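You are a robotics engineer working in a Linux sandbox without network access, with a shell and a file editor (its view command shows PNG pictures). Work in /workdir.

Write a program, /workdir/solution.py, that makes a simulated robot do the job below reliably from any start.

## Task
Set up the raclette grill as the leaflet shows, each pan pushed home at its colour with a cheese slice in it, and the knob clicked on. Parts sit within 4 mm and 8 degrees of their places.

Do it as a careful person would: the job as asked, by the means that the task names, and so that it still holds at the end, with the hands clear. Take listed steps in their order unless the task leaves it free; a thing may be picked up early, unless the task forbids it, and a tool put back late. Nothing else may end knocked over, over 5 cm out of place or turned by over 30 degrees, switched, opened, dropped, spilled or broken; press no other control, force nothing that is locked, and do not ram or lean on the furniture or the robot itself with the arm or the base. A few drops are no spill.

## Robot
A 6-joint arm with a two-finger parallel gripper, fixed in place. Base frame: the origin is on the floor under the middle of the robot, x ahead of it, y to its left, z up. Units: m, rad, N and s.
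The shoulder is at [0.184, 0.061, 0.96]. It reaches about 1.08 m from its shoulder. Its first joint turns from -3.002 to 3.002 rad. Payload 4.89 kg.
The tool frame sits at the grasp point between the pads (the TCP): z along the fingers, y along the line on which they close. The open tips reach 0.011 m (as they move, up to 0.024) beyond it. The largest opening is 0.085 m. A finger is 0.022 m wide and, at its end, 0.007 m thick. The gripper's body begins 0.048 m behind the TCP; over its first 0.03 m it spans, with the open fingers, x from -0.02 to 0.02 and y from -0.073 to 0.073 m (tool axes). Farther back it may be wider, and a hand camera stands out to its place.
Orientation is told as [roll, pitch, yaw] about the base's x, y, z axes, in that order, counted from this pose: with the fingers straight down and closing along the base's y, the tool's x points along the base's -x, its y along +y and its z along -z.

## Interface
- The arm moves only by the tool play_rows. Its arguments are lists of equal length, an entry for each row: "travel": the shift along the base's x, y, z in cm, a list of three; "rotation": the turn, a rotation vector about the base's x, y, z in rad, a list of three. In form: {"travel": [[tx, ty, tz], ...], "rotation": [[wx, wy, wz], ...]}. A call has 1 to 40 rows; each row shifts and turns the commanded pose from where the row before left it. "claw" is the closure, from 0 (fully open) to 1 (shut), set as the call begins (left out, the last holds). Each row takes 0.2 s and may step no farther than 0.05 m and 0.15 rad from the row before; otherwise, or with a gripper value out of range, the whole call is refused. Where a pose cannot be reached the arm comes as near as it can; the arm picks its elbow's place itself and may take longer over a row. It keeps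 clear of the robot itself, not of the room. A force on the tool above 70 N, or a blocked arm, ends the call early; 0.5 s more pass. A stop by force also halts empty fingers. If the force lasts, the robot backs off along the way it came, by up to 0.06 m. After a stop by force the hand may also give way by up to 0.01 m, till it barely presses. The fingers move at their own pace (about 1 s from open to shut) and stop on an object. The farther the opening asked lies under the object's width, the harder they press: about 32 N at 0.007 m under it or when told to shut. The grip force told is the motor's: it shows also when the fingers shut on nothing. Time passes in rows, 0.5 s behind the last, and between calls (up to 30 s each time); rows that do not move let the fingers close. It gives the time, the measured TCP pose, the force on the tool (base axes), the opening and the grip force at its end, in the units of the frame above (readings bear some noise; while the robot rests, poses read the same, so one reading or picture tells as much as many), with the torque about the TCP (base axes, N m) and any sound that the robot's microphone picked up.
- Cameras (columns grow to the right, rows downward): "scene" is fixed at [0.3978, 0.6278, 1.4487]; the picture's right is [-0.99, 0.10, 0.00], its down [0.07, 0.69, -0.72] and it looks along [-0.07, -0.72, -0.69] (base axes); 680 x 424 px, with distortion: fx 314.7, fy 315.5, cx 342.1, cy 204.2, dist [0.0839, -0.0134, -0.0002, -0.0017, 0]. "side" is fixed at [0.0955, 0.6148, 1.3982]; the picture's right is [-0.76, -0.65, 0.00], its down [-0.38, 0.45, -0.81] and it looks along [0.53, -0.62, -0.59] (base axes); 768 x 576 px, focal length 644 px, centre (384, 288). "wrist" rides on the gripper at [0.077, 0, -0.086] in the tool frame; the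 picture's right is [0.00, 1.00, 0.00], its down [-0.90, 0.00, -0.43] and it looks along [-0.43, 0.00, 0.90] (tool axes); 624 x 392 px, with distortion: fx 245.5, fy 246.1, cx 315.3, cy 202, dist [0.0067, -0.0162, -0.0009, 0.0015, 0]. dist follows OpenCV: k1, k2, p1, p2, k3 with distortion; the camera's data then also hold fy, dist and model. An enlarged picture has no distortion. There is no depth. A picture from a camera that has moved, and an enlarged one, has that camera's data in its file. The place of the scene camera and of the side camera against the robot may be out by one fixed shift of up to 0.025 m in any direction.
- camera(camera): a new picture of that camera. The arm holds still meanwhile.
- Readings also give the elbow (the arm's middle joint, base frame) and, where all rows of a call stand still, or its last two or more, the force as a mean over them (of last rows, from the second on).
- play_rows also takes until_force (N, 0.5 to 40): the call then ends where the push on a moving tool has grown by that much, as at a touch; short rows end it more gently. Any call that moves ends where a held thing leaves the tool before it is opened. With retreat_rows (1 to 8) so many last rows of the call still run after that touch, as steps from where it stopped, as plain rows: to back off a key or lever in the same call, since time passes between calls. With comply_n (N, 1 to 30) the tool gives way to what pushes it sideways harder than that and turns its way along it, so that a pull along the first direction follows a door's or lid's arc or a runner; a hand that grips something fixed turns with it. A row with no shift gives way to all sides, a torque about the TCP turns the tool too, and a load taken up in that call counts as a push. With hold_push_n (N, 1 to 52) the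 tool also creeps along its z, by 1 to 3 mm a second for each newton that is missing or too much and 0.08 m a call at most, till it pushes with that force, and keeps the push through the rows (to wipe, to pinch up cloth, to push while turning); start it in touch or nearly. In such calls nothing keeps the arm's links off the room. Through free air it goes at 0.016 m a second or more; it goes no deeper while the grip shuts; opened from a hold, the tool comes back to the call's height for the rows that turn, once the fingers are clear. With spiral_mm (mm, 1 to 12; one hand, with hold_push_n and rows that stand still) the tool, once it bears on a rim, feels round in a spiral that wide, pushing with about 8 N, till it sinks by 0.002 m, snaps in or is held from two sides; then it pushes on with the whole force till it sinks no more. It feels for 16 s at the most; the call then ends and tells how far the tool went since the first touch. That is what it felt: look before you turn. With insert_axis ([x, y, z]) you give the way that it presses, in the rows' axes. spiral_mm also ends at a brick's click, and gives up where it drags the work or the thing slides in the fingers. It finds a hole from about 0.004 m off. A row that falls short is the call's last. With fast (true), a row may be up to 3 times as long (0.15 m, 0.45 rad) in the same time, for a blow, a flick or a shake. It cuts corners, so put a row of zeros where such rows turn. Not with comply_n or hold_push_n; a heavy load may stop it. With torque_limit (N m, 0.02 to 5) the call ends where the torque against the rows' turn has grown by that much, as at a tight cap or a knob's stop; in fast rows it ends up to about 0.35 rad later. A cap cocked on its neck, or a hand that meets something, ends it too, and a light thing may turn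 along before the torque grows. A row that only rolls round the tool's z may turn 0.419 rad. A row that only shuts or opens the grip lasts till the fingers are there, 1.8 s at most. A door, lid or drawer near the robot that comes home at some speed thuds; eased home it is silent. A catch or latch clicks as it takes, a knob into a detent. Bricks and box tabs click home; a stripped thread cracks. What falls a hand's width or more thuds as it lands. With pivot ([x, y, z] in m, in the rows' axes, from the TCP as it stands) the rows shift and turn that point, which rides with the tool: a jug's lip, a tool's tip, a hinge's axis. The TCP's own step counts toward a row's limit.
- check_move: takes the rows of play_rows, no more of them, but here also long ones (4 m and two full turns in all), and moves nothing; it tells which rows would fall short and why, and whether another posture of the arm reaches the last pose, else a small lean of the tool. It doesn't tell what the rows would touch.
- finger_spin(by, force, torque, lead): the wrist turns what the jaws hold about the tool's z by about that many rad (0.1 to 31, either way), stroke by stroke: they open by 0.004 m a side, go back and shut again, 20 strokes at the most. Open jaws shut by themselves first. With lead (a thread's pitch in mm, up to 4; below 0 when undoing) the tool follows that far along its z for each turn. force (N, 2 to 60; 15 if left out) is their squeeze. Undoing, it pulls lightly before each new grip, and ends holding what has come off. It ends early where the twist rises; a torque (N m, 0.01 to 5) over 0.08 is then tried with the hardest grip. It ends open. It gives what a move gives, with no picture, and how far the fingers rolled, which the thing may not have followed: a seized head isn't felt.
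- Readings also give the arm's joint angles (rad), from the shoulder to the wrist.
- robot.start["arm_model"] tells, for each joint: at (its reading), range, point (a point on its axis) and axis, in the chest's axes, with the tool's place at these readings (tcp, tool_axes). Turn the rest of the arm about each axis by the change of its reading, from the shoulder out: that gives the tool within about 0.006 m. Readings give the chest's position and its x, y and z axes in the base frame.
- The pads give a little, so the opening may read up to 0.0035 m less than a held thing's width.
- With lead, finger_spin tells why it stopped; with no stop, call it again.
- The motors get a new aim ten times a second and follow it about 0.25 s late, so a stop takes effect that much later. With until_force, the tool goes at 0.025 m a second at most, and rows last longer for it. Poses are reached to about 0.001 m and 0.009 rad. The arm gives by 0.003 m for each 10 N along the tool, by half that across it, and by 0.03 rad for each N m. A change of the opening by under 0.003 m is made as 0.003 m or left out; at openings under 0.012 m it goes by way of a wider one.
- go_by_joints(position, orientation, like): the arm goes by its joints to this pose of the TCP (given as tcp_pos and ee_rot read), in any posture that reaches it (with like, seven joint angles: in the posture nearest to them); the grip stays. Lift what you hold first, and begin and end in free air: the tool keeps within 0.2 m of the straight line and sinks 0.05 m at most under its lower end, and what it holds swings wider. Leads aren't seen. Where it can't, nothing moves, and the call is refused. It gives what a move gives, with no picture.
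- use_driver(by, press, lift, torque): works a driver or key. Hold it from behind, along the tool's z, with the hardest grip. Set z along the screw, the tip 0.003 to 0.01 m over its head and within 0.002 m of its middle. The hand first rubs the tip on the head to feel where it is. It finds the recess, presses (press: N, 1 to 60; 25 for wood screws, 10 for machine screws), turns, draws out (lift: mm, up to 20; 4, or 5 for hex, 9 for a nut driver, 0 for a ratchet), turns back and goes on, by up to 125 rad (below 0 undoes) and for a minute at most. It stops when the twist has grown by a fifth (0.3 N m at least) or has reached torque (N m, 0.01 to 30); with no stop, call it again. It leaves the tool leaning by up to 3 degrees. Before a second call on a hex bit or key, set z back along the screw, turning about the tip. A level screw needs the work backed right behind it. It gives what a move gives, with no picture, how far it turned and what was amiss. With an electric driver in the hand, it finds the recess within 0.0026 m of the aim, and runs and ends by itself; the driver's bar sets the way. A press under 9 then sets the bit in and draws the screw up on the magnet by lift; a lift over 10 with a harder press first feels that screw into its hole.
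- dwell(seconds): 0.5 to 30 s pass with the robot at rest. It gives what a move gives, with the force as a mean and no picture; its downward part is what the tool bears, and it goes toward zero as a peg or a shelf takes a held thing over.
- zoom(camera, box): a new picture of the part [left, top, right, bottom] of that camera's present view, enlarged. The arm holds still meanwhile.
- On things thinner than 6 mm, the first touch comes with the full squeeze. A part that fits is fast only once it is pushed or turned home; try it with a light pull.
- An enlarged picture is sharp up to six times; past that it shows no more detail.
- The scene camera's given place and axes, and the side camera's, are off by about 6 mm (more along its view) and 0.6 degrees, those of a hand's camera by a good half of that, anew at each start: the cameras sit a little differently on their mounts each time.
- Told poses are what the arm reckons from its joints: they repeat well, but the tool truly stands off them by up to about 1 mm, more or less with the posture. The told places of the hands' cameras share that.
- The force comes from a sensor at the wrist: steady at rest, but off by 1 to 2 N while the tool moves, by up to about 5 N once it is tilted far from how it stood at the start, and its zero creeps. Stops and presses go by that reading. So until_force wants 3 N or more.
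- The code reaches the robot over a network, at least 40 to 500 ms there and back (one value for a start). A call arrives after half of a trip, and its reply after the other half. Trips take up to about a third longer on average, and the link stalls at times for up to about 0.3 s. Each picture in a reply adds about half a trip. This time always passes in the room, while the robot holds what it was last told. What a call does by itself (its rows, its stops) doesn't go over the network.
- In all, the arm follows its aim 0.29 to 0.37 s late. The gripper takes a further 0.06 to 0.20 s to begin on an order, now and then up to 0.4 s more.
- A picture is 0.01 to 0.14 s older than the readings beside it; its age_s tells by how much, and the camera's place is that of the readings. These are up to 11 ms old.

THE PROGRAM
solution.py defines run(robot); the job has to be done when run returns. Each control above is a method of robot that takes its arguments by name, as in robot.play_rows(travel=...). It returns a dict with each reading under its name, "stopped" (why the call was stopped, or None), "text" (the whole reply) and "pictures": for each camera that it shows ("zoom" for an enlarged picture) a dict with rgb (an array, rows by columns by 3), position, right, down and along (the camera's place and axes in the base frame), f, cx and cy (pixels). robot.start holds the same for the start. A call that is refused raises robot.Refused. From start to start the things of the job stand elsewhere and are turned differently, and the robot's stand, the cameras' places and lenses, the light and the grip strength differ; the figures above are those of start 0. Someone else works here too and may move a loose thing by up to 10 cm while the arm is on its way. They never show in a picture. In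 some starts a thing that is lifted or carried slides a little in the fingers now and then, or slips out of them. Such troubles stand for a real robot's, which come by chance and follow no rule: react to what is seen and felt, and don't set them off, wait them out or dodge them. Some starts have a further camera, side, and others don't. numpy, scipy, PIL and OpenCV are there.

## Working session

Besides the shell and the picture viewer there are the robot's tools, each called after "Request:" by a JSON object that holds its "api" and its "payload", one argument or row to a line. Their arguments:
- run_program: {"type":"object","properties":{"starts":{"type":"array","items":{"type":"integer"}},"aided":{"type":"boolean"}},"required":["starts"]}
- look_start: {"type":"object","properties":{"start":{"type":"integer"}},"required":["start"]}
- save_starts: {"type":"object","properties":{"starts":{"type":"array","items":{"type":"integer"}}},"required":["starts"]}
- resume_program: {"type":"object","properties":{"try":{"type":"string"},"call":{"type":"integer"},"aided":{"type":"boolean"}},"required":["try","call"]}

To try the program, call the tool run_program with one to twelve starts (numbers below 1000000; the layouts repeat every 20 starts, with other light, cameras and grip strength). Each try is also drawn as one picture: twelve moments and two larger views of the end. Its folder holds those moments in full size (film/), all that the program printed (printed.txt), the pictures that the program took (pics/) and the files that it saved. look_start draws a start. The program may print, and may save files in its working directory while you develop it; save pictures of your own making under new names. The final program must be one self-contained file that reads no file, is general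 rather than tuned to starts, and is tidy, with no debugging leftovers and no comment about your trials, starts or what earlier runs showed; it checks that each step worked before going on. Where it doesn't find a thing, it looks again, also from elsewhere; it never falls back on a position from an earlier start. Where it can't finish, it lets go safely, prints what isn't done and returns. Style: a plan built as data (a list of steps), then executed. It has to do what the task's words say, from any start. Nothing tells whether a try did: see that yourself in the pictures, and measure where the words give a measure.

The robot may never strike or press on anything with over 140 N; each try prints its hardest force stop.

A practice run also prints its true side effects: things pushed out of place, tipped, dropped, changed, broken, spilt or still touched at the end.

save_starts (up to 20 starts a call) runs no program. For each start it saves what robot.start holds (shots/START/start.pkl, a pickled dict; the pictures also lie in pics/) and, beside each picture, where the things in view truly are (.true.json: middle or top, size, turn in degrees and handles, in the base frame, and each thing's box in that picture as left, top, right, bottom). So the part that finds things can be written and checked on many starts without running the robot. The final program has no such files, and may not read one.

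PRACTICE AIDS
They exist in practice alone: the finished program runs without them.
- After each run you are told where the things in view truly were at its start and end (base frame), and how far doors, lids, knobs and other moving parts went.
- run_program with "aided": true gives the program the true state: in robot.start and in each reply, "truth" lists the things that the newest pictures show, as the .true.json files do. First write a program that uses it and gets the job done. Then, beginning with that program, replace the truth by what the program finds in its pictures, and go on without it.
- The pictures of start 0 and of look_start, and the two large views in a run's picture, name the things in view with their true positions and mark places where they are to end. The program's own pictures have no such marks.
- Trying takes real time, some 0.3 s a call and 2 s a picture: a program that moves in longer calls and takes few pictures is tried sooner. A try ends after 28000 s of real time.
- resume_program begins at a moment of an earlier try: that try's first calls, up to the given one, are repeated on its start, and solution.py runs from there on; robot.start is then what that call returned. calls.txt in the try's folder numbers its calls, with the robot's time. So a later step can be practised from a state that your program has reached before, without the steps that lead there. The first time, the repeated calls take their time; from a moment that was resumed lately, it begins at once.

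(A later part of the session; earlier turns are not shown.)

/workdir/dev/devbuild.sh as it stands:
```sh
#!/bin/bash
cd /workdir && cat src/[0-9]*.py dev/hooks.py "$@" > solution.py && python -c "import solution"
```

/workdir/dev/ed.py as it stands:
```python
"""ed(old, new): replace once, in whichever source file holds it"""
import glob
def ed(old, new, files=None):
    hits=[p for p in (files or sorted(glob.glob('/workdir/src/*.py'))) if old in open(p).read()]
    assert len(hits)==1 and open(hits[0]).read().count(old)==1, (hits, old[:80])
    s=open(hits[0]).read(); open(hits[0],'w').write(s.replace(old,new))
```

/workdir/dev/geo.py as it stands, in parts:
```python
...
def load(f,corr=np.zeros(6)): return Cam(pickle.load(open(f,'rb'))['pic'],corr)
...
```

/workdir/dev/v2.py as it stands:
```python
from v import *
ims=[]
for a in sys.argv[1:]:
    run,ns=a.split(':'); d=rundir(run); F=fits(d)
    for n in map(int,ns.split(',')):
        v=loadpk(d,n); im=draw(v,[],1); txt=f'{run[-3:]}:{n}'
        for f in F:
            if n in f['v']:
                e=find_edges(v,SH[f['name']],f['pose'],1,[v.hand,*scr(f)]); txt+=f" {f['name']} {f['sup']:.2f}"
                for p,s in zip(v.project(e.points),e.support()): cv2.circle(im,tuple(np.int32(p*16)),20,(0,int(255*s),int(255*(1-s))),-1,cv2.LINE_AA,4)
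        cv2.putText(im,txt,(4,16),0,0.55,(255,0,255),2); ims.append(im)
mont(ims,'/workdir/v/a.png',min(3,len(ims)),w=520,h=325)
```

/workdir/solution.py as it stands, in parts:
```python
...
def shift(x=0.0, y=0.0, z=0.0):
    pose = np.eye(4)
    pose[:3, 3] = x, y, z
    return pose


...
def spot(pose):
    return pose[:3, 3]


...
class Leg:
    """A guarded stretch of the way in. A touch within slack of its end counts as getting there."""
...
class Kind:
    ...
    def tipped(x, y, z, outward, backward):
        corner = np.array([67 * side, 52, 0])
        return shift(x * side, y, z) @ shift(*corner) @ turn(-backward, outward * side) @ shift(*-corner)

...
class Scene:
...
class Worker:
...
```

```bash
cd /workdir; for s in 172 166; do grep -v '^$' runs/034_start$s/printed.txt | grep -v "stock" | cut -c1-150 | head -120; done; grep mount runs/033_start172/printed.txt
```

```text
    shows sup 0.89 at [503.  42. 740.]
    shows sup 0.87 at [503.  42. 740.]
    shows sup 0.89 at [504.  42. 740.]
    shows sup 0.80 at [503.  41. 740.]
    shows sup 0.92 at [503.  42. 740.]
    shows sup 0.77 at [504.  42. 740.]
    shows sup 0.88 at [503.  42. 740.]
    shows sup 0.93 at [503.  42. 740.]
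    shows sup 0.85 at [503.  42. 740.]
[102s] mount [ 0.6 -0.2  3. ] [-0.  -0.3 -0.8] grill [503.2  42.  739.9] -89.8 trays [(array([498., 364., 740.]), np.float64(0.2)), (array([ 501., -27
[102s] set the ribbed plate on try 1
    choose 0 pick [ 595. -248.  781.  -90.    0.   -0.] put [548. 111. 849. -90.   0.   0.] 16
    fit take ribbed v[16] sup 0.66 d [-0.3  0.4  0. ] [-0.  0. -0.] 
    weight 2.7 op 12.0 g 29.4
    fit carry grill v[17] sup 0.76 d [ 0.1 -0.9  0. ] [ 0.   0.  -0.1] 
    move 1.5/3N TOUCH short [0.7 0.1 0.9] F [0.5, -0.2, -0.8] op 12.0 g 28.6
    move 2/12N free short [ 0.3 -0.8 -0. ] F [-0.1, -0.6, -1.8] op 12.0 g 29.2
    move 2/12N free short [0.4 0.9 2.6] F [-0.6, 0.4, 3.8] op 12.0 g 28.7
    fit carry grill v[18] sup 0.90 d [ 0.2 -0.6  0. ] [0. 0. 0.] 
    move 1.5/3N TOUCH short [-0.7 -0.1  1.5] F [0.5, -0.8, -1.7] op 12.0 g 28.7
    move 2/12N free short [-0.2  0.7  0.2] F [0.2, -0.3, -2.0] op 12.0 g 28.8
    move 2/12N free short [ 0.8 -0.3  2.2] F [-0.1, 0.9, 2.5] op 12.0 g 29.0
    fit carry grill v[19] sup 0.91 d [ 0.1 -0.1  0. ] [0. 0. 0.] 
    move 1.5/3N TOUCH short [-0.2 -0.   1.7] F [-0.3, -0.7, -1.8] op 12.0 g 28.8
    move 2/12N free short [-0.5 -0.7 -0. ] F [0.2, -0.7, -1.8] op 12.0 g 28.6
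    move 2/12N free short [0.9 0.9 1.7] F [-0.3, 0.0, 3.4] op 12.0 g 28.5
    move 2/12N free short [-1.8  0.   1. ] F [-6.1, -0.1, 6.3] op 12.0 g 28.7
    move 2/12N free short [-0.5  0.2  1.2] F [-8.6, 0.3, 10.3] op 12.0 g 28.7
    fit study grill v[20, 21] sup 0.87 d [-0.2  1.4  0. ] [ 0. -0. -0.] 
    fit study ribbed v[20, 21] sup 0.18->0.52#7 d [ 1.3 -5.4  3.1] [-1.9 -1.2 -0.8] 
    UNDONE [5.9 1.5 3.1] [ 1.2 -1.9 -0.8]
[246s] set the ribbed plate on try 2
    choose 1 pick [549. 106. 853.  89.  -1.   2.] put [548. 111. 849.  90.   0.  -0.] 16
    fit take ribbed v[22] sup 0.60 d [ 1.  -0.4 -0. ] [-0.   0.   0.4] 
    weight 2.7 op 12.0 g 28.5
    fit carry grill v[23] sup 0.80 d [ 0. -0.  0.] [-0.  0.  0.] 
    move 1.5/3N TOUCH short [0.5 0.1 3.3] F [-0.4, -0.4, -1.4] op 12.0 g 29.1
    move 2/12N free short [-0.6  0.3  0.1] F [0.4, -1.5, -2.1] op 12.0 g 28.9
    move 2/12N free short [ 0.3 -0.1  2.3] F [-0.1, 1.2, 3.3] op 12.0 g 28.8
    fit carry grill v[24] sup 0.80 d [ 0. -0.  0.] [-0.  0.  0.] 
    move 1.5/3N TOUCH short [0.9 0.4 3.6] F [-0.1, -0.9, -2.2] op 12.0 g 29.0
    move 2/12N free short [-0.7  0.1 -0. ] F [0.1, -1.5, -1.7] op 12.0 g 28.7
    move 2/12N free short [ 0.5 -0.2  1.9] F [-1.0, -0.1, 2.3] op 12.0 g 28.1
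    move 2/12N free short [-0.9 -0.6  1. ] F [-4.5, -1.5, 7.4] op 12.0 g 28.6
    move 2/12N free short [-0.6 -0.1  1. ] F [-4.9, 0.3, 10.1] op 12.0 g 29.0
    fit study grill v[25, 26] sup 0.87 d [0.2 0.3 0. ] [ 0.  -0.  -0.1] 
    fit study ribbed v[25, 26] sup 0.51->0.59#9 d [ 2.4 -0.6  1.3] [-1.4 -1.3 -0.7] 
    DONE [0.9 2.7 1.3] [ 1.3 -1.4 -0.7]
[338s] set the pancake plate on try 1
    choose 0 pick [ 368. -274.  781.   89.   -0.    0.] put [549. -27. 849. -90.  -0.   0.] 16
    fit take pancake v[27] sup 0.70 d [-0.3  0.9  0. ] [ 0.  -0.  -0.1] 
    weight 2.9 op 12.0 g 29.1
    fit carry grill v[28] sup 0.80 d [0. 0. 0.] [0. 0. 0.] 
    move 1.5/3N TOUCH short [-0.3  0.4  5.1] F [-0.4, -0.8, -0.9] op 12.0 g 29.1
    move 2/12N free short [-0.3  0.2 -0.3] F [-0.2, 0.1, -2.5] op 12.0 g 28.6
    move 2/12N free short [ 0.2 -1.1  2.4] F [-0.3, -0.8, 3.3] op 12.0 g 28.6
    fit carry grill v[29] sup 0.80 d [0. 0. 0.] [0. 0. 0.] 
    move 1.5/3N TOUCH short [0.4 0.7 4.6] F [-0.2, -0.2, -2.9] op 12.0 g 28.6
    move 2/12N free short [-0.4 -0.5  0.3] F [0.1, -0.3, -2.3] op 12.0 g 28.7
    move 2/12N free short [ 0.5 -0.6  2.3] F [-0.8, -1.8, 3.5] op 12.0 g 28.7
    fit carry grill v[30] sup 0.80 d [0. 0. 0.] [0. 0. 0.] 
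    move 1.5/3N TOUCH short [ 0.1 -0.2  4.7] F [0.3, 0.1, -2.2] op 12.0 g 28.9
    move 2/12N free short [-0.4 -0.1 -0.1] F [-0.6, 0.3, -2.4] op 12.0 g 28.8
    move 2/12N free short [ 0.2 -0.4  2.1] F [-0.4, 0.3, 2.6] op 12.0 g 28.8
    fit carry grill v[31] sup 0.80 d [0. 0. 0.] [0. 0. 0.] 
    move 1.5/3N TOUCH short [-0.1 -0.1  4.8] F [0.2, -0.8, -2.4] op 12.0 g 28.9
    move 2/12N free short [-0.6  0.8  0.2] F [0.6, -0.2, -2.2] op 12.0 g 28.7
    move 2/12N free short [ 0.1 -1.   2.2] F [-0.7, -1.6, 3.1] op 12.0 g 29.2
    fit carry grill v[32] sup 0.80 d [0. 0. 0.] [0. 0. 0.] 
    move 1.5/3N TOUCH short [-0.   0.7  5. ] F [0.2, -0.1, -2.3] op 12.0 g 29.0
    move 2/12N free short [ 0.3 -1.  -0.1] F [0.1, -0.2, -2.6] op 12.0 g 28.4
    move 2/12N free short [-0.2  0.   2.3] F [0.8, -3.3, 3.0] op 12.0 g 29.0
    fit carry grill v[33] sup 0.80 d [0. 0. 0.] [0. 0. 0.] 
    move 1.5/3N TOUCH short [-0.4  0.   4.7] F [0.3, -0.3, -2.4] op 12.0 g 28.6
    move 2/12N free short [ 0.3  0.4 -0.1] F [0.1, 0.3, -2.5] op 12.0 g 28.1
    move 2/12N free short [-0.1 -0.9  2.1] F [-0.6, -2.1, 3.2] op 12.0 g 28.8
To set the pancake plate on: the pancake plate does not go in.
    move 2/3N TOUCH short [-0.6  0.   2.8] F [0.5, -0.4, -1.7] op 12.0 g 29.1
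    UNDONE [247.3 -91.  -67.8] [ -0.  -0. 179.]
[524s] set the pancake plate on try 2
    fit study grill v[34, 35] sup 0.84 d [-0.3 -0.2 -0. ] [ 0.   0.  -0.1] 
    fit study pancake v[36, 37] sup 0.66 d [ 0.4 -0.3  0. ] [-0.  -0.   0.1] 
    choose 1 pick [ 368. -274.  781.  -91.    0.   -0.] put [548. -27. 849.  90.   0.  -0.] 16
    fit take pancake v[38] sup 0.70 d [ 0.5 -0.5  0. ] [-0.  -0.   0.2] 
    weight 2.9 op 12.0 g 28.7
    fit carry grill v[39] sup 0.88 d [-0.2 -0.7 -0. ] [ 0. -0.  0.] 
    move 1.5/3N TOUCH short [ 0.2 -0.2  5.2] F [-0.4, -0.3, -2.5] op 12.0 g 29.1
    move 2/12N free short [ 0.1  0.4 -0.1] F [0.2, -0.2, -2.1] op 12.0 g 28.4
    move 2/12N free short [-0.7 -0.   0.4] F [0.6, -0.8, -0.2] op 12.0 g 28.7
    move 2/12N free short [-0.2  0.1  0.5] F [-1.1, -1.1, 0.8] op 12.0 g 28.4
    move 2/12N free short [ 0.4 -0.5  0.2] F [0.7, -1.1, 3.1] op 12.0 g 28.9
    fit study grill v[40, 41] sup 0.88 d [ 0.4  0.7 -0. ] [ 0.  -0.   0.1] 
    fit study pancake v[40, 41] sup 0.28->0.61#8 d [1.9 2.8 5. ] [-0.7 -0.7 -0.1] 
    UNDONE [-2.6  2.   5. ] [ 0.7 -0.7 -0.1]
[636s] set the pancake plate on try 3
    choose 0 pick [550. -24. 855. -90.   1.  -1.] put [549. -27. 849. -90.  -0.   0.] 16
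    fit take pancake v[42] sup 0.59 d [-0.1 -0.8  0. ] [-0.  0.  0.] 
    weight 3.0 op 12.0 g 28.7
    fit carry grill v[43] sup 0.80 d [-0.  0.  0.] [-0.  0.  0.] 
    move 1.5/3N TOUCH short [0.  0.3 4.7] F [0.2, 0.1, -2.2] op 12.0 g 29.0
    move 2/12N free short [-0.3 -0.2  0.2] F [0.7, 0.5, -2.4] op 12.0 g 28.9
    move 2/12N free short [ 0.4 -0.1  0.4] F [0.1, 0.0, -0.5] op 12.0 g 28.7
    move 2/12N free short [-1.3 -0.2  0.4] F [-4.2, -0.9, 2.0] op 12.0 g 28.7
    move 2/12N free short [-0.8 -0.5  0.2] F [-4.4, 0.4, 3.5] op 12.0 g 28.7
    fit study grill v[44, 45] sup 0.88 d [ 0.1 -0.  -0. ] [ 0. -0. -0.] 
    fit study pancake v[44, 45] sup 0.43->0.63#8 d [1.9 2.5 2.5] [ 0.8 -1.1  0.3] 
    UNDONE [-2.7  2.1  2.5] [1.1 0.8 0.3]
[707s] set the pancake plate on try 4
    choose 1 pick [550. -25. 853.  90.  -1.  -1.] put [549. -27. 849.  90.   0.  -0.] 16
    fit take pancake v[46] sup 0.50 d [ 0.5 -0.1  0. ] [ 0.   0.  -0.2] 
    weight 2.8 op 12.0 g 28.6
    fit carry grill v[47] sup 0.88 d [-0.6 -0.9 -0. ] [ 0. -0.  0.] 
    move 1.5/3N TOUCH short [0.1 0.1 4.4] F [0.2, -0.2, -2.9] op 12.0 g 28.4
    move 2/12N free short [-0.4 -0.3  0.1] F [0.1, -0.2, -2.5] op 12.0 g 28.8
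    move 2/12N free short [ 0.2  0.2 -0.2] F [-0.1, -0.4, -2.2] op 12.0 g 28.4
    move 2/12N free short [-0.4 -0.1  0.4] F [-2.9, 0.6, -0.5] op 12.0 g 29.0
    move 2/12N free short [-0.3 -0.4  0.6] F [-4.4, 0.3, 0.4] op 12.0 g 28.2
    fit study grill v[48, 49] sup 0.85 d [ 0.5  0.7 -0. ] [ 0.  -0.   0.1] 
    fit study pancake v[48, 49] sup 0.47->0.64#8 d [2.2 1.  2.1] [ 0.8 -1.1  0.3] 
    DONE [-1.2  2.4  2.1] [1.1 0.8 0.3]
    shows sup 0.75 at [677.  43. 740.]
    shows sup 0.72 at [677.  43. 740.]
    shows sup 0.78 at [677.  44. 740.]
    shows sup 0.76 at [676.  43. 740.]
    shows sup 0.86 at [677.  43. 740.]
    shows sup 0.78 at [677.  44. 740.]
    shows sup 0.86 at [676.  43. 740.]
    shows sup 0.89 at [677.  43. 740.]
    shows sup 0.76 at [677.  43. 740.]
[95s] mount [ 1.1  4.5 -2. ] [-0.1  0.2  0. ] grill [676.6  43.3 739.6] -88.9 trays [(array([698., 362., 740.]), np.float64(0.0)), (array([ 699., -280
[95s] set the ribbed plate on try 1
    choose 0 pick [ 796. -251.  781.  -90.   -0.    0.] put [720. 113. 849. -89.   0.   0.] 16
    fit take ribbed v[16] sup 0.67 d [-1.4 -0.2  0. ] [ 0.  0. -0.] 
    weight 3.1 op 12.1 g 36.6
    fit carry grill v[17] sup 0.84 d [ 0.1 -0.4  0. ] [0. 0. 0.] 
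    move 2/12N free short [ 0.6 -0.4  0.3] F [-0.4, 0.9, 0.1] op 12.1 g 36.8
    move 2/12N free short [ 0.1 -0.   2.8] F [-1.1, 0.9, 6.6] op 12.1 g 36.8
    fit carry grill v[18] sup 0.84 d [-0.2  0.   0. ] [0. 0. 0.] 
    move 2/12N free short [ 0.1 -0.3  0.3] F [1.4, -0.3, -0.1] op 12.1 g 37.0
    move 2/12N free short [-0.   1.1  2.5] F [0.6, 2.0, 6.5] op 12.1 g 37.2
    fit carry grill v[19] sup 0.84 d [0. 0. 0.] [ 0.  0. -0.] 
    move 2/12N free short [ 0.1 -0.   0.2] F [-0.2, -0.5, 0.1] op 12.1 g 36.8
    move 2/12N free short [-0.1  0.6  2.4] F [1.1, 1.9, 5.7] op 12.1 g 36.8
    fit carry grill v[20] sup 0.84 d [-0.  -0.1  0. ] [ 0.  0. -0.] 
    move 2/12N free short [-0.2 -0.4  0.4] F [0.9, -0.1, -2.7] op 12.1 g 37.0
    move 2/12N free short [0.5 0.4 0.3] F [0.7, 0.2, -1.5] op 12.1 g 36.6
    move 2/12N free short [-1.3  0.2 -0.3] F [-3.2, 1.4, -0.2] op 12.1 g 36.7
    move 2/12N free short [-0.5  0.6 -0.3] F [-5.1, 2.3, -0.8] op 12.1 g 36.8
    fit study grill v[21, 22] sup 0.79 d [0.3 0.4 0. ] [0. 0. 0.] 
    fit study ribbed v[21, 22] sup 0.51 d [ 0.7 -0.4 -0. ] [-0.  -0.   0.1] 
    DONE [ 0.4  0.7 -0. ] [ 0.  -0.   0.1]
[255s] set the pancake plate on try 1
    choose 0 pick [ 658. -251.  781.  -90.    0.   -0.] put [723. -25. 849. -89.  -0.   0.] 16
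    fit take pancake v[23] sup 0.73 d [-0.5 -0.1 -0. ] [0.  0.  0.1] 
    weight 2.3 op 12.1 g 36.5
    fit carry grill v[24] sup 0.80 d [-0.  0.  0.] [0. 0. 0.] 
    move 1.5/3N TOUCH short [-0.3 -0.6  1.2] F [0.4, 0.7, -2.2] op 12.1 g 36.8
    move 2/12N free short [-0.1 -0.3  0. ] F [0.3, 0.6, -2.8] op 12.1 g 36.5
    move 2/12N free short [ 0.5 -0.6  2.9] F [-1.1, -1.3, 4.1] op 12.1 g 36.7
    fit carry grill v[25] sup 0.80 d [-0.  0.  0.] [ 0.  0. -0.] 
    move 1.5/3N TOUCH short [ 0.1 -0.3  2.2] F [0.2, 0.3, -1.7] op 12.1 g 36.8
    move 2/12N free short [ 0.5 -0.  -0.3] F [0.5, 1.1, -2.8] op 12.1 g 36.9
    move 2/12N free short [-0.2 -0.3  2.3] F [-0.7, 0.2, 3.1] op 12.1 g 36.5
    fit carry grill v[26] sup 0.80 d [-0.  0.  0.] [ 0.  0. -0.] 
    move 1.5/3N TOUCH short [-0.2 -0.   1.7] F [0.5, 0.6, -2.5] op 12.1 g 36.3
    move 2/12N free short [ 0.1  0.1 -0.2] F [0.4, 0.4, -3.0] op 12.1 g 36.8
    move 2/12N free short [ 0.1 -0.2  0. ] F [0.4, 0.3, -2.5] op 12.1 g 36.9
    move 2/12N free short [-1.3 -0.   0.3] F [-2.8, -0.9, -1.2] op 12.1 g 36.9
    move 2/12N free short [-0.8 -0.5  0. ] F [-6.3, -1.5, -0.7] op 12.1 g 36.7
    fit study grill v[27, 28] sup 0.84 d [-0.   0.1 -0. ] [0. 0. 0.] 
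    fit study pancake v[27, 28] sup 0.62 d [0.6 0.1 0. ] [-0. -0. -0.] 
    DONE [-0.1  0.6  0. ] [ 0. -0. -0.]
    fit inspect grill v[29, 30] sup 0.72 d [ 0.  0. -0.] [ 0.  -0.   0.1] 
    shows sup 0.54 at [678. -26. 814.]
    shows sup 0.41 at [676. 112. 814.]
[383s] set the ribbed plate on try 2
    fit study grill v[31, 32] sup 0.81 d [-0.   0.1  0. ] [ 0.   0.  -0.1] 
    fit study ribbed v[31, 32] sup 0.52 d [ 0.4  0.8 -0. ] [-0.  -0.   0.2] 
    DONE [-0.4  1.1 -0. ] [ 0.  -0.   0.4]
Not done: lay a slice in the blue pan.
Not done: push the blue pan home.
Not done: lay a slice in the green pan.
Not done: push the green pan home.
Not done: lay a slice in the yellow pan.
Not done: push the yellow pan home.
Not done: lay a slice in the red pan.
Not done: push the red pan home.
Not done: click the knob on.
Not done: stand scraper 1 in its slot.
Not done: stand scraper 2 in its slot.
Not done: stand scraper 3 in its slot.
Not done: stand scraper 4 in its slot.
end 405.9 cpu 57.462980299 
[102s] mount [ 0.6 -0.3  3.2] [-0.  -0.2 -0.7] grill [503.2  42.2 739.8] -89.8 trays [(array([498., 364., 740.]), np.float64(0.2)), (array([ 500., -279.,  740.]), np.float64(0.2))]
```

```bash
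cd /workdir/dev; cat > /tmp/e2.py <<'EOF'
from ed import ed
ed('''            lack[2] += touched * short[2]
''','''            if touched:  # the later legs start from where the touch came
                way = spot(target) + lack - spot(trail[-1])
                lack += way * (way @ short) / (way @ way)
''')
ed('''        way_in=[Leg(tipped(-3, -3, 12, 3.5, 4), 5), Leg(tipped(-3, -3, -1.5, 3.5, 4), 1.5, 3, 9),
                *[Leg(tipped(x, y, -0.7, outward, backward), 2, 12, 2) for x, y, outward, backward in (
                    (1.7, -3, 3.5, 4), (1.7, -3, 0, 4), (1.2, 1.7, 0, 4), (0.8, 1.2, 0, 0))]],
''','''        way_in=[Leg(tipped(-4, -3.5, 12, 3.5, 4), 5), Leg(tipped(-4, -3.5, -1.5, 3.5, 4), 1.5, 3, 9),
                Leg(tipped(6, -3.5, -0.7, 3.5, 4), 0.7, 4, 9), Leg(tipped(5.7, -3.5, -0.7, 0, 4), 2, 12, 2),
                Leg(tipped(5.5, 5, -0.7, 0, 4), 0.7, 4, 7.5), Leg(tipped(5.3, 4.6, -0.7, 0, 0), 2, 12, 2)],
''')
ed("slid against the two walls there, and levelled.","slid until it touches each of the two walls there, and levelled.")
EOF
PYTHONPATH=. python /tmp/e2.py; cat > x13.py <<'EOF'

# experiment: plates only, aimed off
_pkind = plate_kind
_B = {}
def plate_kind(shape, side):
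    k = _pkind(shape, side)
    bx, by = _B['b'][side > 0]
    print('bias', side, bx, by)
    for leg in k.way_in: leg.end = shift(bx * side, by) @ leg.end
    return k
_co = Worker.carry_out
def _carry_out(self, plan, tries): return _co(self, plan[8:10], tries)
Worker.carry_out = _carry_out
Scene.inspect = lambda self: None
_run2 = run
def run(robot):
    r = np.random.default_rng(int(robot.start['pictures']['wrist']['rgb'].sum()))
    _B['b'] = [(r.choice([-3, 0, 3]), r.choice([-2.5, 0, 2.5])) for _ in range(2)]
    _run2(robot)
EOF
cd ..; dev/devbuild.sh dev/x13.py; python -m py_compile solution.py && echo ok
```

```text
ok
```

Request:
{"api": "run_program", "payload": {
  "starts": [172,166,140,84]
}}

```text
start 172: the program ran to its end; ended at 274 s after 134 calls; force stops 0; side effects: none; picture: runs/035_start172/film.png
truly, at the start (base frame, m): raclette grill middle [0.503, 0.04, 0.784], turned -90.0 degrees; red raclette pan middle [0.379, 0.325, 0.755], turned 0.0 degrees; yellow raclette pan middle [0.458, 0.325, 0.755], turned 0.0 degrees; green raclette pan middle [0.537, 0.325, 0.755], turned 0.0 degrees; blue raclette pan middle [0.616, 0.325, 0.755], turned 0.0 degrees; raclette slice middle [0.393, 0.447, 0.771], turned -90.0 degrees; raclette slice middle [0.603, 0.447, 0.771], turned -90.0 degrees; raclette slice middle [0.463, 0.447, 0.771], turned -90.0 degrees; raclette slice middle [0.533, 0.447, 0.771], turned -90.0 degrees; ribbed plate middle [0.548, -0.25, 0.76], turned -90.0 degrees; pancake plate middle [0.412, -0.276, 0.76], turned 89.0 degrees; cheese scraper middle [0.562, -0.373, 0.802], turned -90.0 degrees; cheese scraper middle [0.506, -0.373, 0.802], turned -90.0 degrees; cheese scraper middle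 [0.45, -0.373, 0.802], turned -90.0 degrees; cheese scraper middle [0.394, -0.373, 0.802], turned -90.0 degrees; heat knob middle [0.623, -0.37, 0.756], turned -90.0 degrees
truly, at the end (base frame, m): raclette grill middle [0.503, 0.04, 0.784], turned -90.0 degrees; red raclette pan middle [0.379, 0.325, 0.755], turned 0.0 degrees; yellow raclette pan middle [0.458, 0.325, 0.755], turned 0.0 degrees; green raclette pan middle [0.537, 0.325, 0.755], turned 0.0 degrees; blue raclette pan middle [0.616, 0.325, 0.755], turned 0.0 degrees; raclette slice middle [0.393, 0.447, 0.771], turned -90.0 degrees; raclette slice middle [0.603, 0.447, 0.771], turned -90.0 degrees; raclette slice middle [0.463, 0.447, 0.771], turned -90.0 degrees; raclette slice middle [0.533, 0.447, 0.771], turned -90.0 degrees; ribbed plate middle [0.5, 0.11, 0.831], turned -90.0 degrees; pancake plate middle [0.503, -0.029, 0.828], turned -90.0 degrees; cheese scraper middle [0.562, -0.373, 0.802], turned -90.0 degrees; cheese scraper middle [0.506, -0.373, 0.802], turned -90.0 degrees; cheese scraper middle [0.45, -0.373, 0.802], turned -90.0 degrees; cheese scraper middle [0.394, -0.373, 0.802], turned -90.0 degrees; heat knob middle [0.623, -0.37, 0.756], turned -90.0 degrees

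start 166: the program ran to its end; ended at 263 s after 134 calls; force stops 0; side effects: none; picture: runs/035_start166/film.png
truly, at the start (base frame, m): raclette grill middle [0.676, 0.043, 0.784], turned -89.0 degrees; red raclette pan middle [0.579, 0.325, 0.755], turned 0.0 degrees; yellow raclette pan middle [0.658, 0.325, 0.755], turned 0.0 degrees; green raclette pan middle [0.737, 0.325, 0.755], turned 0.0 degrees; blue raclette pan middle [0.816, 0.325, 0.755], turned 0.0 degrees; raclette slice middle [0.593, 0.447, 0.771], turned -90.0 degrees; raclette slice middle [0.803, 0.447, 0.771], turned -90.0 degrees; raclette slice middle [0.663, 0.447, 0.771], turned -90.0 degrees; raclette slice middle [0.733, 0.447, 0.771], turned -90.0 degrees; ribbed plate middle [0.748, -0.25, 0.76], turned -90.0 degrees; pancake plate middle [0.611, -0.25, 0.76], turned -90.0 degrees; cheese scraper middle [0.762, -0.373, 0.802], turned -90.0 degrees; cheese scraper middle [0.706, -0.373, 0.802], turned -90.0 degrees; cheese scraper middle [0.65, -0.373, 0.802], turned -90.0 degrees; cheese scraper middle [0.594, -0.373, 0.802], turned -90.0 degrees; heat knob middle [0.823, -0.37, 0.756], turned -90.0 degrees
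truly, at the end (base frame, m): raclette grill middle [0.676, 0.043, 0.784], turned -89.0 degrees; red raclette pan middle [0.579, 0.325, 0.755], turned 0.0 degrees; yellow raclette pan middle [0.658, 0.325, 0.755], turned 0.0 degrees; green raclette pan middle [0.737, 0.325, 0.755], turned 0.0 degrees; blue raclette pan middle [0.816, 0.325, 0.755], turned 0.0 degrees; raclette slice middle [0.593, 0.447, 0.771], turned -90.0 degrees; raclette slice middle [0.803, 0.447, 0.771], turned -90.0 degrees; raclette slice middle [0.663, 0.447, 0.771], turned -90.0 degrees; raclette slice middle [0.733, 0.447, 0.771], turned -90.0 degrees; ribbed plate middle [0.674, 0.114, 0.828], turned -89.0 degrees; pancake plate middle [0.678, -0.027, 0.828], turned -89.0 degrees; cheese scraper middle [0.762, -0.373, 0.802], turned -90.0 degrees; cheese scraper middle [0.706, -0.373, 0.802], turned -90.0 degrees; cheese scraper middle [0.65, -0.373, 0.802], turned -90.0 degrees; cheese scraper middle [0.594, -0.373, 0.802], turned -90.0 degrees; heat knob middle [0.823, -0.37, 0.756], turned -90.0 degrees

start 140: the program ran to its end; ended at 270 s after 134 calls; force stops 0; side effects: none; picture: runs/035_start140/film.png
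truly, at the start (base frame, m): raclette grill middle [0.597, -0.009, 0.784], turned -89.0 degrees; red raclette pan middle [0.479, 0.275, 0.755], turned 0.0 degrees; yellow raclette pan middle [0.558, 0.275, 0.755], turned 0.0 degrees; green raclette pan middle [0.637, 0.275, 0.755], turned 0.0 degrees; blue raclette pan middle [0.716, 0.275, 0.755], turned 0.0 degrees; raclette slice middle [0.493, 0.397, 0.771], turned -90.0 degrees; raclette slice middle [0.703, 0.397, 0.771], turned -90.0 degrees; raclette slice middle [0.563, 0.397, 0.771], turned -90.0 degrees; raclette slice middle [0.633, 0.397, 0.771], turned -90.0 degrees; ribbed plate middle [0.648, -0.3, 0.76], turned -90.0 degrees; pancake plate middle [0.511, -0.3, 0.76], turned -90.0 degrees; cheese scraper middle [0.662, -0.423, 0.802], turned -90.0 degrees; cheese scraper middle [0.606, -0.423, 0.802], turned -90.0 degrees; cheese scraper middle [0.55, -0.423, 0.802], turned -90.0 degrees; cheese scraper middle [0.494, -0.423, 0.802], turned -90.0 degrees; heat knob middle [0.723, -0.42, 0.756], turned -90.0 degrees
truly, at the end (base frame, m): raclette grill middle [0.597, -0.009, 0.784], turned -89.0 degrees; red raclette pan middle [0.479, 0.275, 0.755], turned 0.0 degrees; yellow raclette pan middle [0.558, 0.275, 0.755], turned 0.0 degrees; green raclette pan middle [0.637, 0.275, 0.755], turned 0.0 degrees; blue raclette pan middle [0.716, 0.275, 0.755], turned 0.0 degrees; raclette slice middle [0.493, 0.397, 0.771], turned -90.0 degrees; raclette slice middle [0.703, 0.397, 0.771], turned -90.0 degrees; raclette slice middle [0.563, 0.397, 0.771], turned -90.0 degrees; raclette slice middle [0.633, 0.397, 0.771], turned -90.0 degrees; ribbed plate middle [0.595, 0.061, 0.828], turned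 -89.0 degrees; pancake plate middle [0.599, -0.08, 0.828], turned -89.0 degrees; cheese scraper middle [0.662, -0.423, 0.802], turned -90.0 degrees; cheese scraper middle [0.606, -0.423, 0.802], turned -90.0 degrees; cheese scraper middle [0.55, -0.423, 0.802], turned -90.0 degrees; cheese scraper middle [0.494, -0.423, 0.802], turned -90.0 degrees; heat knob middle [0.723, -0.42, 0.756], turned -90.0 degrees

start 84: the program ran to its end; ended at 231 s after 134 calls; force stops 0; side effects: none; picture: runs/035_start84/film.png
truly, at the start (base frame, m): raclette grill middle [0.617, 0.047, 0.784], turned -85.0 degrees; red raclette pan middle [0.529, 0.325, 0.755], turned 0.0 degrees; yellow raclette pan middle [0.608, 0.325, 0.755], turned 0.0 degrees; green raclette pan middle [0.687, 0.325, 0.755], turned 0.0 degrees; blue raclette pan middle [0.766, 0.325, 0.755], turned 0.0 degrees; raclette slice middle [0.543, 0.447, 0.771], turned -90.0 degrees; raclette slice middle [0.753, 0.447, 0.771], turned -90.0 degrees; raclette slice middle [0.613, 0.447, 0.771], turned -90.0 degrees; raclette slice middle [0.683, 0.447, 0.771], turned -90.0 degrees; ribbed plate middle [0.716, -0.288, 0.76], turned 11.0 degrees; pancake plate middle [0.558, -0.261, 0.76], turned -89.0 degrees; cheese scraper middle [0.712, -0.38, 0.802], turned -89.0 degrees; cheese scraper middle [0.656, -0.381, 0.802], turned -89.0 degrees; cheese scraper middle [0.6, -0.383, 0.802], turned -89.0 degrees; cheese scraper middle [0.544, -0.384, 0.802], turned -89.0 degrees; heat knob middle [0.773, -0.375, 0.756], turned -89.0 degrees
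truly, at the end (base frame, m): raclette grill middle [0.617, 0.047, 0.784], turned -85.0 degrees; red raclette pan middle [0.529, 0.325, 0.755], turned 0.0 degrees; yellow raclette pan middle [0.608, 0.325, 0.755], turned 0.0 degrees; green raclette pan middle [0.687, 0.325, 0.755], turned 0.0 degrees; blue raclette pan middle [0.766, 0.325, 0.755], turned 0.0 degrees; raclette slice middle [0.543, 0.447, 0.771], turned -90.0 degrees; raclette slice middle [0.753, 0.447, 0.771], turned -90.0 degrees; raclette slice middle [0.613, 0.447, 0.771], turned -90.0 degrees; raclette slice middle [0.683, 0.447, 0.771], turned -90.0 degrees; ribbed plate middle [0.611, 0.118, 0.828], turned -85.0 degrees; pancake plate middle [0.623, -0.023, 0.828], turned -85.0 degrees; cheese scraper middle [0.712, -0.38, 0.802], turned -89.0 degrees; cheese scraper middle [0.656, -0.381, 0.802], turned -89.0 degrees; cheese scraper middle [0.6, -0.383, 0.802], turned -89.0 degrees; cheese scraper middle [0.544, -0.384, 0.802], turned -89.0 degrees; heat knob middle [0.773, -0.375, 0.756], turned -89.0 degrees
```

```bash
cd /workdir; for s in 172 166 140 84; do echo == $s; grep -v '^$' runs/035_start$s/printed.txt | grep -v "stock\|shows\|Not done\|choose\|weight" | cut -c1-120 | head -60; done
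```

```text
== 172
bias -1 3 -2.5
bias 1 -3 -2.5
[102s] mount [ 0.5 -0.1  3.4] [ 0.  -0.2 -0.7] grill [503.2  42.  739.6] -89.8 trays [(array([498., 364., 739.]), np.flo
[102s] set the ribbed plate on try 1
    fit take ribbed v[16] sup 0.66 d [-0.2  0.4  0. ] [-0.  0.  0.] 
    fit carry grill v[17] sup 0.62->0.91#1 d [ 0.3 -1.7  0. ] [ 0.   0.  -0.1] 
    move 1.5/3N TOUCH short [-0.9  0.6  1.5] F [0.7, -0.2, -1.4] op 12.0 g 28.7
    move 0.7/4N TOUCH short [ 0.2 -5.1  0.5] F [0.2, -1.3, -2.1] op 12.0 g 28.5
    move 2/12N free short [-0.   0.1 -0.5] F [0.5, 0.1, -1.3] op 12.0 g 28.8
    move 0.7/4N TOUCH short [-5.9  0.4 -0.1] F [0.2, -0.5, -2.1] op 12.0 g 29.1
    move 2/12N free short [0.2 0.  1.4] F [0.6, -0.5, 3.5] op 12.0 g 28.6
    fit study grill v[18, 19] sup 0.87 d [-0.1  1.5  0. ] [0. 0. 0.] 
    fit study ribbed v[18, 19] sup 0.57 d [0.1 0.3 0. ] [ 0.  -0.   0.1] 
    DONE [-0.3  0.1  0. ] [0.  0.  0.1]
[188s] set the pancake plate on try 1
    fit take pancake v[20] sup 0.71 d [-0.4  0.8  0. ] [ 0.  -0.  -0.1] 
    fit carry grill v[21] sup 0.80 d [-0.  0.  0.] [ 0. -0. -0.] 
    move 1.5/3N TOUCH short [ 0.6 -0.1  1. ] F [0.3, 0.0, -1.8] op 12.0 g 28.9
    move 0.7/4N free short [ 0.9 -0.6  0.5] F [0.0, 0.1, -2.0] op 12.0 g 28.9
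    move 2/12N free short [-0.8  0.1  0.4] F [0.0, -0.4, -1.8] op 12.0 g 29.0
    move 0.7/4N TOUCH short [-2.7 -0.1  0.7] F [-1.4, 0.1, -1.7] op 12.0 g 28.8
    move 2/12N free short [0.  0.  0.1] F [1.0, -0.4, -0.4] op 12.0 g 28.9
    fit study grill v[22, 23] sup 0.89 d [-0.2  0.1 -0. ] [ 0. -0. -0.] 
    fit study pancake v[22, 23] sup 0.66 d [ 0.3 -0.3  0. ] [-0.  -0.   0.2] 
    DONE [0.3 0.3 0. ] [ 0.  -0.   0.2]
end 273.8 cpu 28.082466429 
== 166
bias -1 3 2.5
bias 1 3 0.0
[94s] mount [ 1.1  3.9 -1.9] [-0.1  0.2  0. ] grill [676.6  43.4 739.3] -88.9 trays [(array([698., 361., 739.]), np.floa
[94s] set the ribbed plate on try 1
    fit take ribbed v[16] sup 0.67 d [-1.7  0.   0. ] [ 0.  0. -0.] 
    fit carry grill v[17] sup 0.86 d [-0.  -0.3  0. ] [ 0.  0. -0.] 
    move 1.5/3N TOUCH short [-0.2 -0.3  1. ] F [0.2, 0.3, -2.4] op 12.1 g 36.6
    move 0.7/4N TOUCH short [ 0.6 -8.  -0.2] F [-0.1, -1.4, -1.9] op 12.1 g 37.1
    move 2/12N free short [-0.4  0.5  0.2] F [0.2, 0.4, -0.7] op 12.1 g 37.0
    move 0.7/4N TOUCH short [-7.2  0.7  0.4] F [-1.1, 0.2, -0.5] op 12.1 g 36.1
    move 2/12N free short [-0.4 -0.   0. ] F [0.1, 0.3, -0.5] op 12.1 g 36.8
    fit study grill v[18, 19] sup 0.75 d [-0.1  0.3  0. ] [0. 0. 0.] 
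    fit study ribbed v[18, 19] sup 0.54 d [ 0.5  0.2 -0. ] [-0.  -0.   0.1] 
    DONE [-0.2  0.5 -0. ] [ 0.  -0.   0.1]
[185s] set the pancake plate on try 1
    fit take pancake v[20] sup 0.75 d [-0.4 -0.1 -0. ] [0.  0.  0.1] 
    fit carry grill v[21] sup 0.80 d [0. 0. 0.] [0. 0. 0.] 
    move 1.5/3N TOUCH short [-0.3  0.6  1.4] F [0.1, 0.1, -2.7] op 12.1 g 36.5
    move 0.7/4N TOUCH short [-0.3  6.8 -0.7] F [0.4, 1.7, -3.1] op 12.1 g 36.9
    move 2/12N free short [-0.4 -0.1  0. ] F [0.4, 0.3, -1.0] op 12.1 g 37.0
    move 0.7/4N TOUCH short [-4.4  0.   0.1] F [-0.9, 0.6, -0.8] op 12.1 g 36.2
    move 2/12N free short [ 0.4 -0.2  0. ] F [-0.5, 0.1, 1.9] op 12.1 g 36.4
    fit study grill v[22, 23] sup 0.82 d [ 0.   0.1 -0. ] [0. 0. 0.] 
    fit study pancake v[22, 23] sup 0.59 d [ 0.5 -0.6  0. ] [-0. -0. -0.] 
    DONE [0.6 0.5 0. ] [ 0. -0. -0.]
end 263.1 cpu 34.36799836 
== 140
bias -1 0 0.0
bias 1 -3 0.0
[96s] mount [-2.6  1.3  3.2] [-0.3 -0.2  0. ] grill [597.   -9.1 740.3] -88.7 trays [(array([599., 311., 740.]), np.floa
[96s] set the ribbed plate on try 1
    fit take ribbed v[16] sup 0.66 d [-1.5 -0.   0. ] [0.  0.  0.1] 
    fit carry grill v[17] sup 0.90 d [ 0.1 -1.   0. ] [0. 0. 0.] 
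    move 1.5/3N TOUCH short [ 0.4 -0.4  1. ] F [-0.8, 0.1, -2.2] op 12.1 g 27.2
    move 0.7/4N TOUCH short [ 0.6 -4.6  0.1] F [-1.1, -0.9, -2.6] op 12.1 g 28.0
    move 2/12N free short [ 0.4 -0.4 -0.2] F [-0.4, 0.3, -2.0] op 12.1 g 27.7
    move 0.7/4N TOUCH short [-5.2  0.  -0. ] F [-1.2, 0.2, -2.9] op 12.1 g 28.1
    move 2/12N free short [ 0.1  0.4 -0.2] F [-0.2, 0.3, -2.1] op 12.1 g 27.9
    fit study grill v[18, 19] sup 0.85 d [0.1 0.4 0. ] [ 0.  0. -0.] 
    fit study ribbed v[18, 19] sup 0.57 d [ 0.7  0.3 -0. ] [-0.  -0.   0.2] 
    DONE [-0.3  0.7 -0. ] [ 0.  -0.   0.2]
[188s] set the pancake plate on try 1
    fit take pancake v[20] sup 0.72 d [-0.2 -0.2 -0. ] [0.  0.  0.1] 
    fit carry grill v[21] sup 0.80 d [0. 0. 0.] [0. 0. 0.] 
    move 1.5/3N TOUCH short [0.1 0.1 1.4] F [0.0, -0.1, -1.6] op 12.1 g 27.8
    move 0.7/4N free short [-0.1  1.2  0.6] F [0.2, 3.5, -1.6] op 12.1 g 27.7
    move 2/12N free short [-0.1  0.7  1.2] F [-1.9, 8.1, 0.5] op 12.1 g 27.3
    move 0.7/4N TOUCH short [-5.   0.2 -0. ] F [0.1, 3.7, -3.0] op 12.1 g 28.5
    move 2/12N free short [ 0.1  0.1 -0.6] F [0.2, 7.5, -1.6] op 12.1 g 27.7
    fit study grill v[22, 23] sup 0.84 d [-0.4  0.9 -0. ] [0. 0. 0.] 
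    fit study pancake v[22, 23] sup 0.54 d [ 0.5 -0.7 -0. ] [-0.  -0.  -0.2] 
    DONE [ 0.7  0.5 -0. ] [ 0.  -0.  -0.2]
end 269.7 cpu 34.515006293 
== 84
bias -1 0 0.0
bias 1 0 -2.5
[83s] mount [-0.5 -2.8 -2. ] [-0.2  0.  -0.2] grill [616.3  47.3 739.9] -84.7 trays [(array([647., 361., 740.]), np.floa
[83s] set the ribbed plate on try 1
    fit take ribbed v[16] sup 0.70 d [-0.7 -0.2 -0. ] [0. 0. 0.] 
    fit carry grill v[17] sup 0.92 d [ 0.2 -0.3  0. ] [ 0.  0. -0.] 
    move 1.5/3N TOUCH short [ 0.6 -0.1  1.2] F [-0.8, 0.7, -1.7] op 11.8 g 24.5
    move 0.7/4N TOUCH short [ 0.4 -2.4  0.9] F [-1.3, -0.6, -3.1] op 11.8 g 25.1
    move 2/12N free short [-0.5  0.5 -0.2] F [-1.2, 0.3, 0.0] op 11.8 g 24.9
    move 0.7/4N TOUCH short [-4.6 -0.4 -0.2] F [-2.1, 1.0, -0.7] op 11.8 g 25.1
    move 2/12N free short [0.9 0.4 0. ] F [-0.9, 0.1, -0.1] op 11.8 g 24.4
    fit study grill v[18, 19] sup 0.83 d [-0.2 -0.   0. ] [0. 0. 0.] 
    fit study ribbed v[18, 19] sup 0.54 d [ 0.7  0.4 -0.1] [-0.  -0.   0.1] 
    DONE [-0.3  0.7 -0.1] [ 0.  -0.   0.1]
[160s] set the pancake plate on try 1
    fit take pancake v[20] sup 0.72 d [-0.3 -0.  -0. ] [ 0.  0. -0.] 
    fit carry grill v[21] sup 0.80 d [ 0. -0.  0.] [ 0. -0.  0.] 
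    move 1.5/3N TOUCH short [0.3 0.6 1.5] F [-0.8, 0.3, -2.1] op 11.8 g 24.9
    move 0.7/4N TOUCH short [-1.1  3.9 -0.3] F [-0.7, 1.2, -2.4] op 11.8 g 24.3
    move 2/12N free short [ 0.4 -0.6 -0.6] F [-0.7, 2.4, -1.6] op 11.8 g 24.6
    move 0.7/4N TOUCH short [-1.7 -0.6 -0.4] F [-2.1, 0.3, -2.9] op 11.8 g 25.1
    move 2/12N free short [-0.4 -0.4  0.1] F [-1.1, 0.9, -2.0] op 11.8 g 25.0
    fit study grill v[22, 23] sup 0.81 d [-0.1  0.4 -0. ] [ 0.  0. -0.] 
    fit study pancake v[22, 23] sup 0.60->0.67#5 d [ 0.  -1.7  0. ] [-0. -0. -0.] 
    DONE [ 1.7 -0.1  0. ] [ 0. -0. -0.]
end 230.7 cpu 30.094944952 
```

```bash
cd /workdir/dev; export OMP_NUM_THREADS=1; python v2.py 035_start172:17,18,19,23; ls ../runs/035_start172/film
```

```text
00_0s.png
01_18s.png
02_37s.png
03_50s.png
04_71s.png
05_93s.png
06_125s.png
07_150s.png
08_180s.png
09_202s.png
10_240s.png
11_274s.png
```

View /workdir/v/a.png

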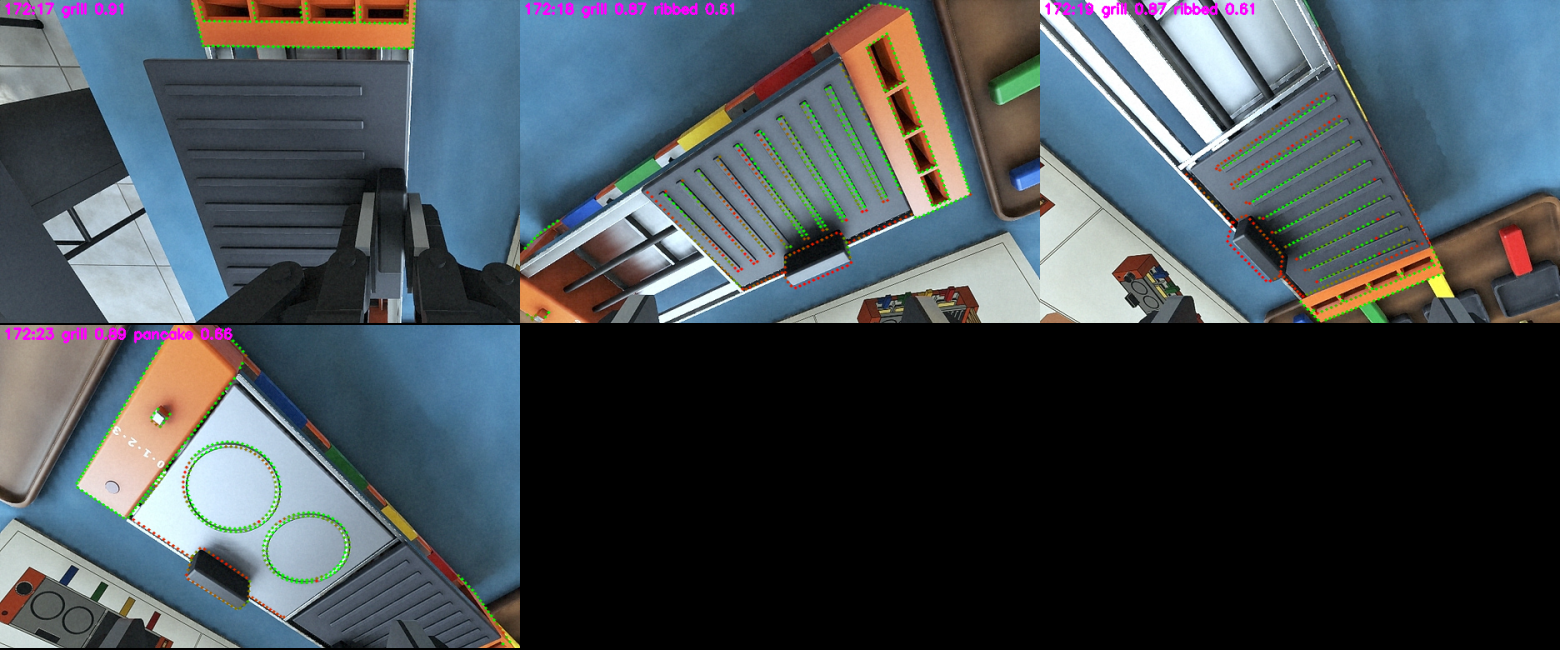

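```bash
cd /workdir/dev; export OMP_NUM_THREADS=1; cat v2.py; python - <<'EOF'
import pickle,cv2,numpy as np
ims=[]
for n in (18,19):
    d=pickle.load(open(f'/workdir/runs/035_start172/v{n:03d}.pk','rb')); im=cv2.imdecode(d['rgb'],1)[...,::-1]; print(im.shape); ims.append(im)
cv2.imwrite('/workdir/v/a.png',cv2.resize(np.hstack(ims),None,fx=1.3,fy=1.3,interpolation=cv2.INTER_CUBIC))
EOF
grep -n "" ../runs/035_start172/calls.txt | sed -n '62,90p' | cut -c1-220
```

```text
from v import *
ims=[]
for a in sys.argv[1:]:
    run,ns=a.split(':'); d=rundir(run); F=fits(d)
    for n in map(int,ns.split(',')):
        v=loadpk(d,n); im=draw(v,[],1); txt=f'{run[-3:]}:{n}'
        for f in F:
            if n in f['v']:
                e=find_edges(v,SH[f['name']],f['pose'],1,[v.hand,*scr(f)]); txt+=f" {f['name']} {f['sup']:.2f}"
                for p,s in zip(v.project(e.points),e.support()): cv2.circle(im,tuple(np.int32(p*16)),20,(0,int(255*s),int(255*(1-s))),-1,cv2.LINE_AA,4)
        cv2.putText(im,txt,(4,16),0,0.55,(255,0,255),2); ims.append(im)
mont(ims,'/workdir/v/a.png',min(3,len(ims)),w=520,h=325)
(388, 624, 3)
(388, 624, 3)
62:62 125.3 s dwell
63:63 125.7 s zoom
64:64 128.2 s play_rows
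65:65 129.7 s play_rows
66:66 132.2 s play_rows
67:67 134.1 s play_rows
68:68 135.7 s play_rows
69:69 137.4 s dwell
70:70 139.1 s play_rows
71:71 140.8 s dwell
72:72 143.2 s play_rows
73:73 143.7 s check_move
74:74 149.8 s play_rows
75:75 151.5 s dwell
76:76 153.1 s dwell
77:77 153.5 s zoom
78:78 155.2 s play_rows
79:79 157.6 s play_rows
80:80 160.5 s play_rows
81:81 163.5 s play_rows
82:82 165.5 s play_rows
83:83 167.6 s play_rows
84:84 169.7 s play_rows
85:85 171.6 s play_rows
86:86 173.6 s play_rows
87:87 175.6 s play_rows
88:88 176.0 s check_move
89:89 179.6 s play_rows
90:90 181.2 s dwell
```

View /workdir/v/a.png

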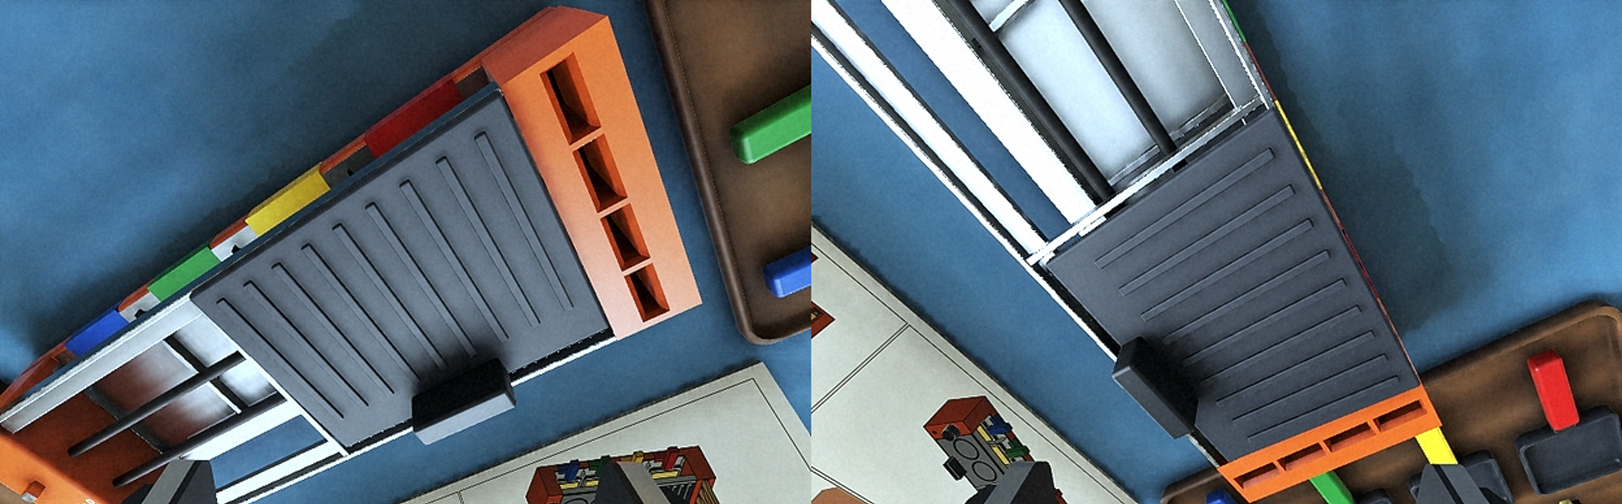

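```bash
cd /workdir/dev; export OMP_NUM_THREADS=1; python - <<'EOF'
import pickle,cv2,numpy as np
ims=[]
for n in (2,5,6,7):
    d=pickle.load(open(f'/workdir/runs/035_start84/v{n:03d}.pk','rb')); im=cv2.imdecode(d['rgb'],1)[...,::-1]; ims.append(cv2.resize(im,(780,488),interpolation=cv2.INTER_CUBIC))
cv2.imwrite('/workdir/v/a.png',np.vstack([np.hstack(ims[:2]),np.hstack(ims[2:])]))
EOF
```

```text
(no output)
```

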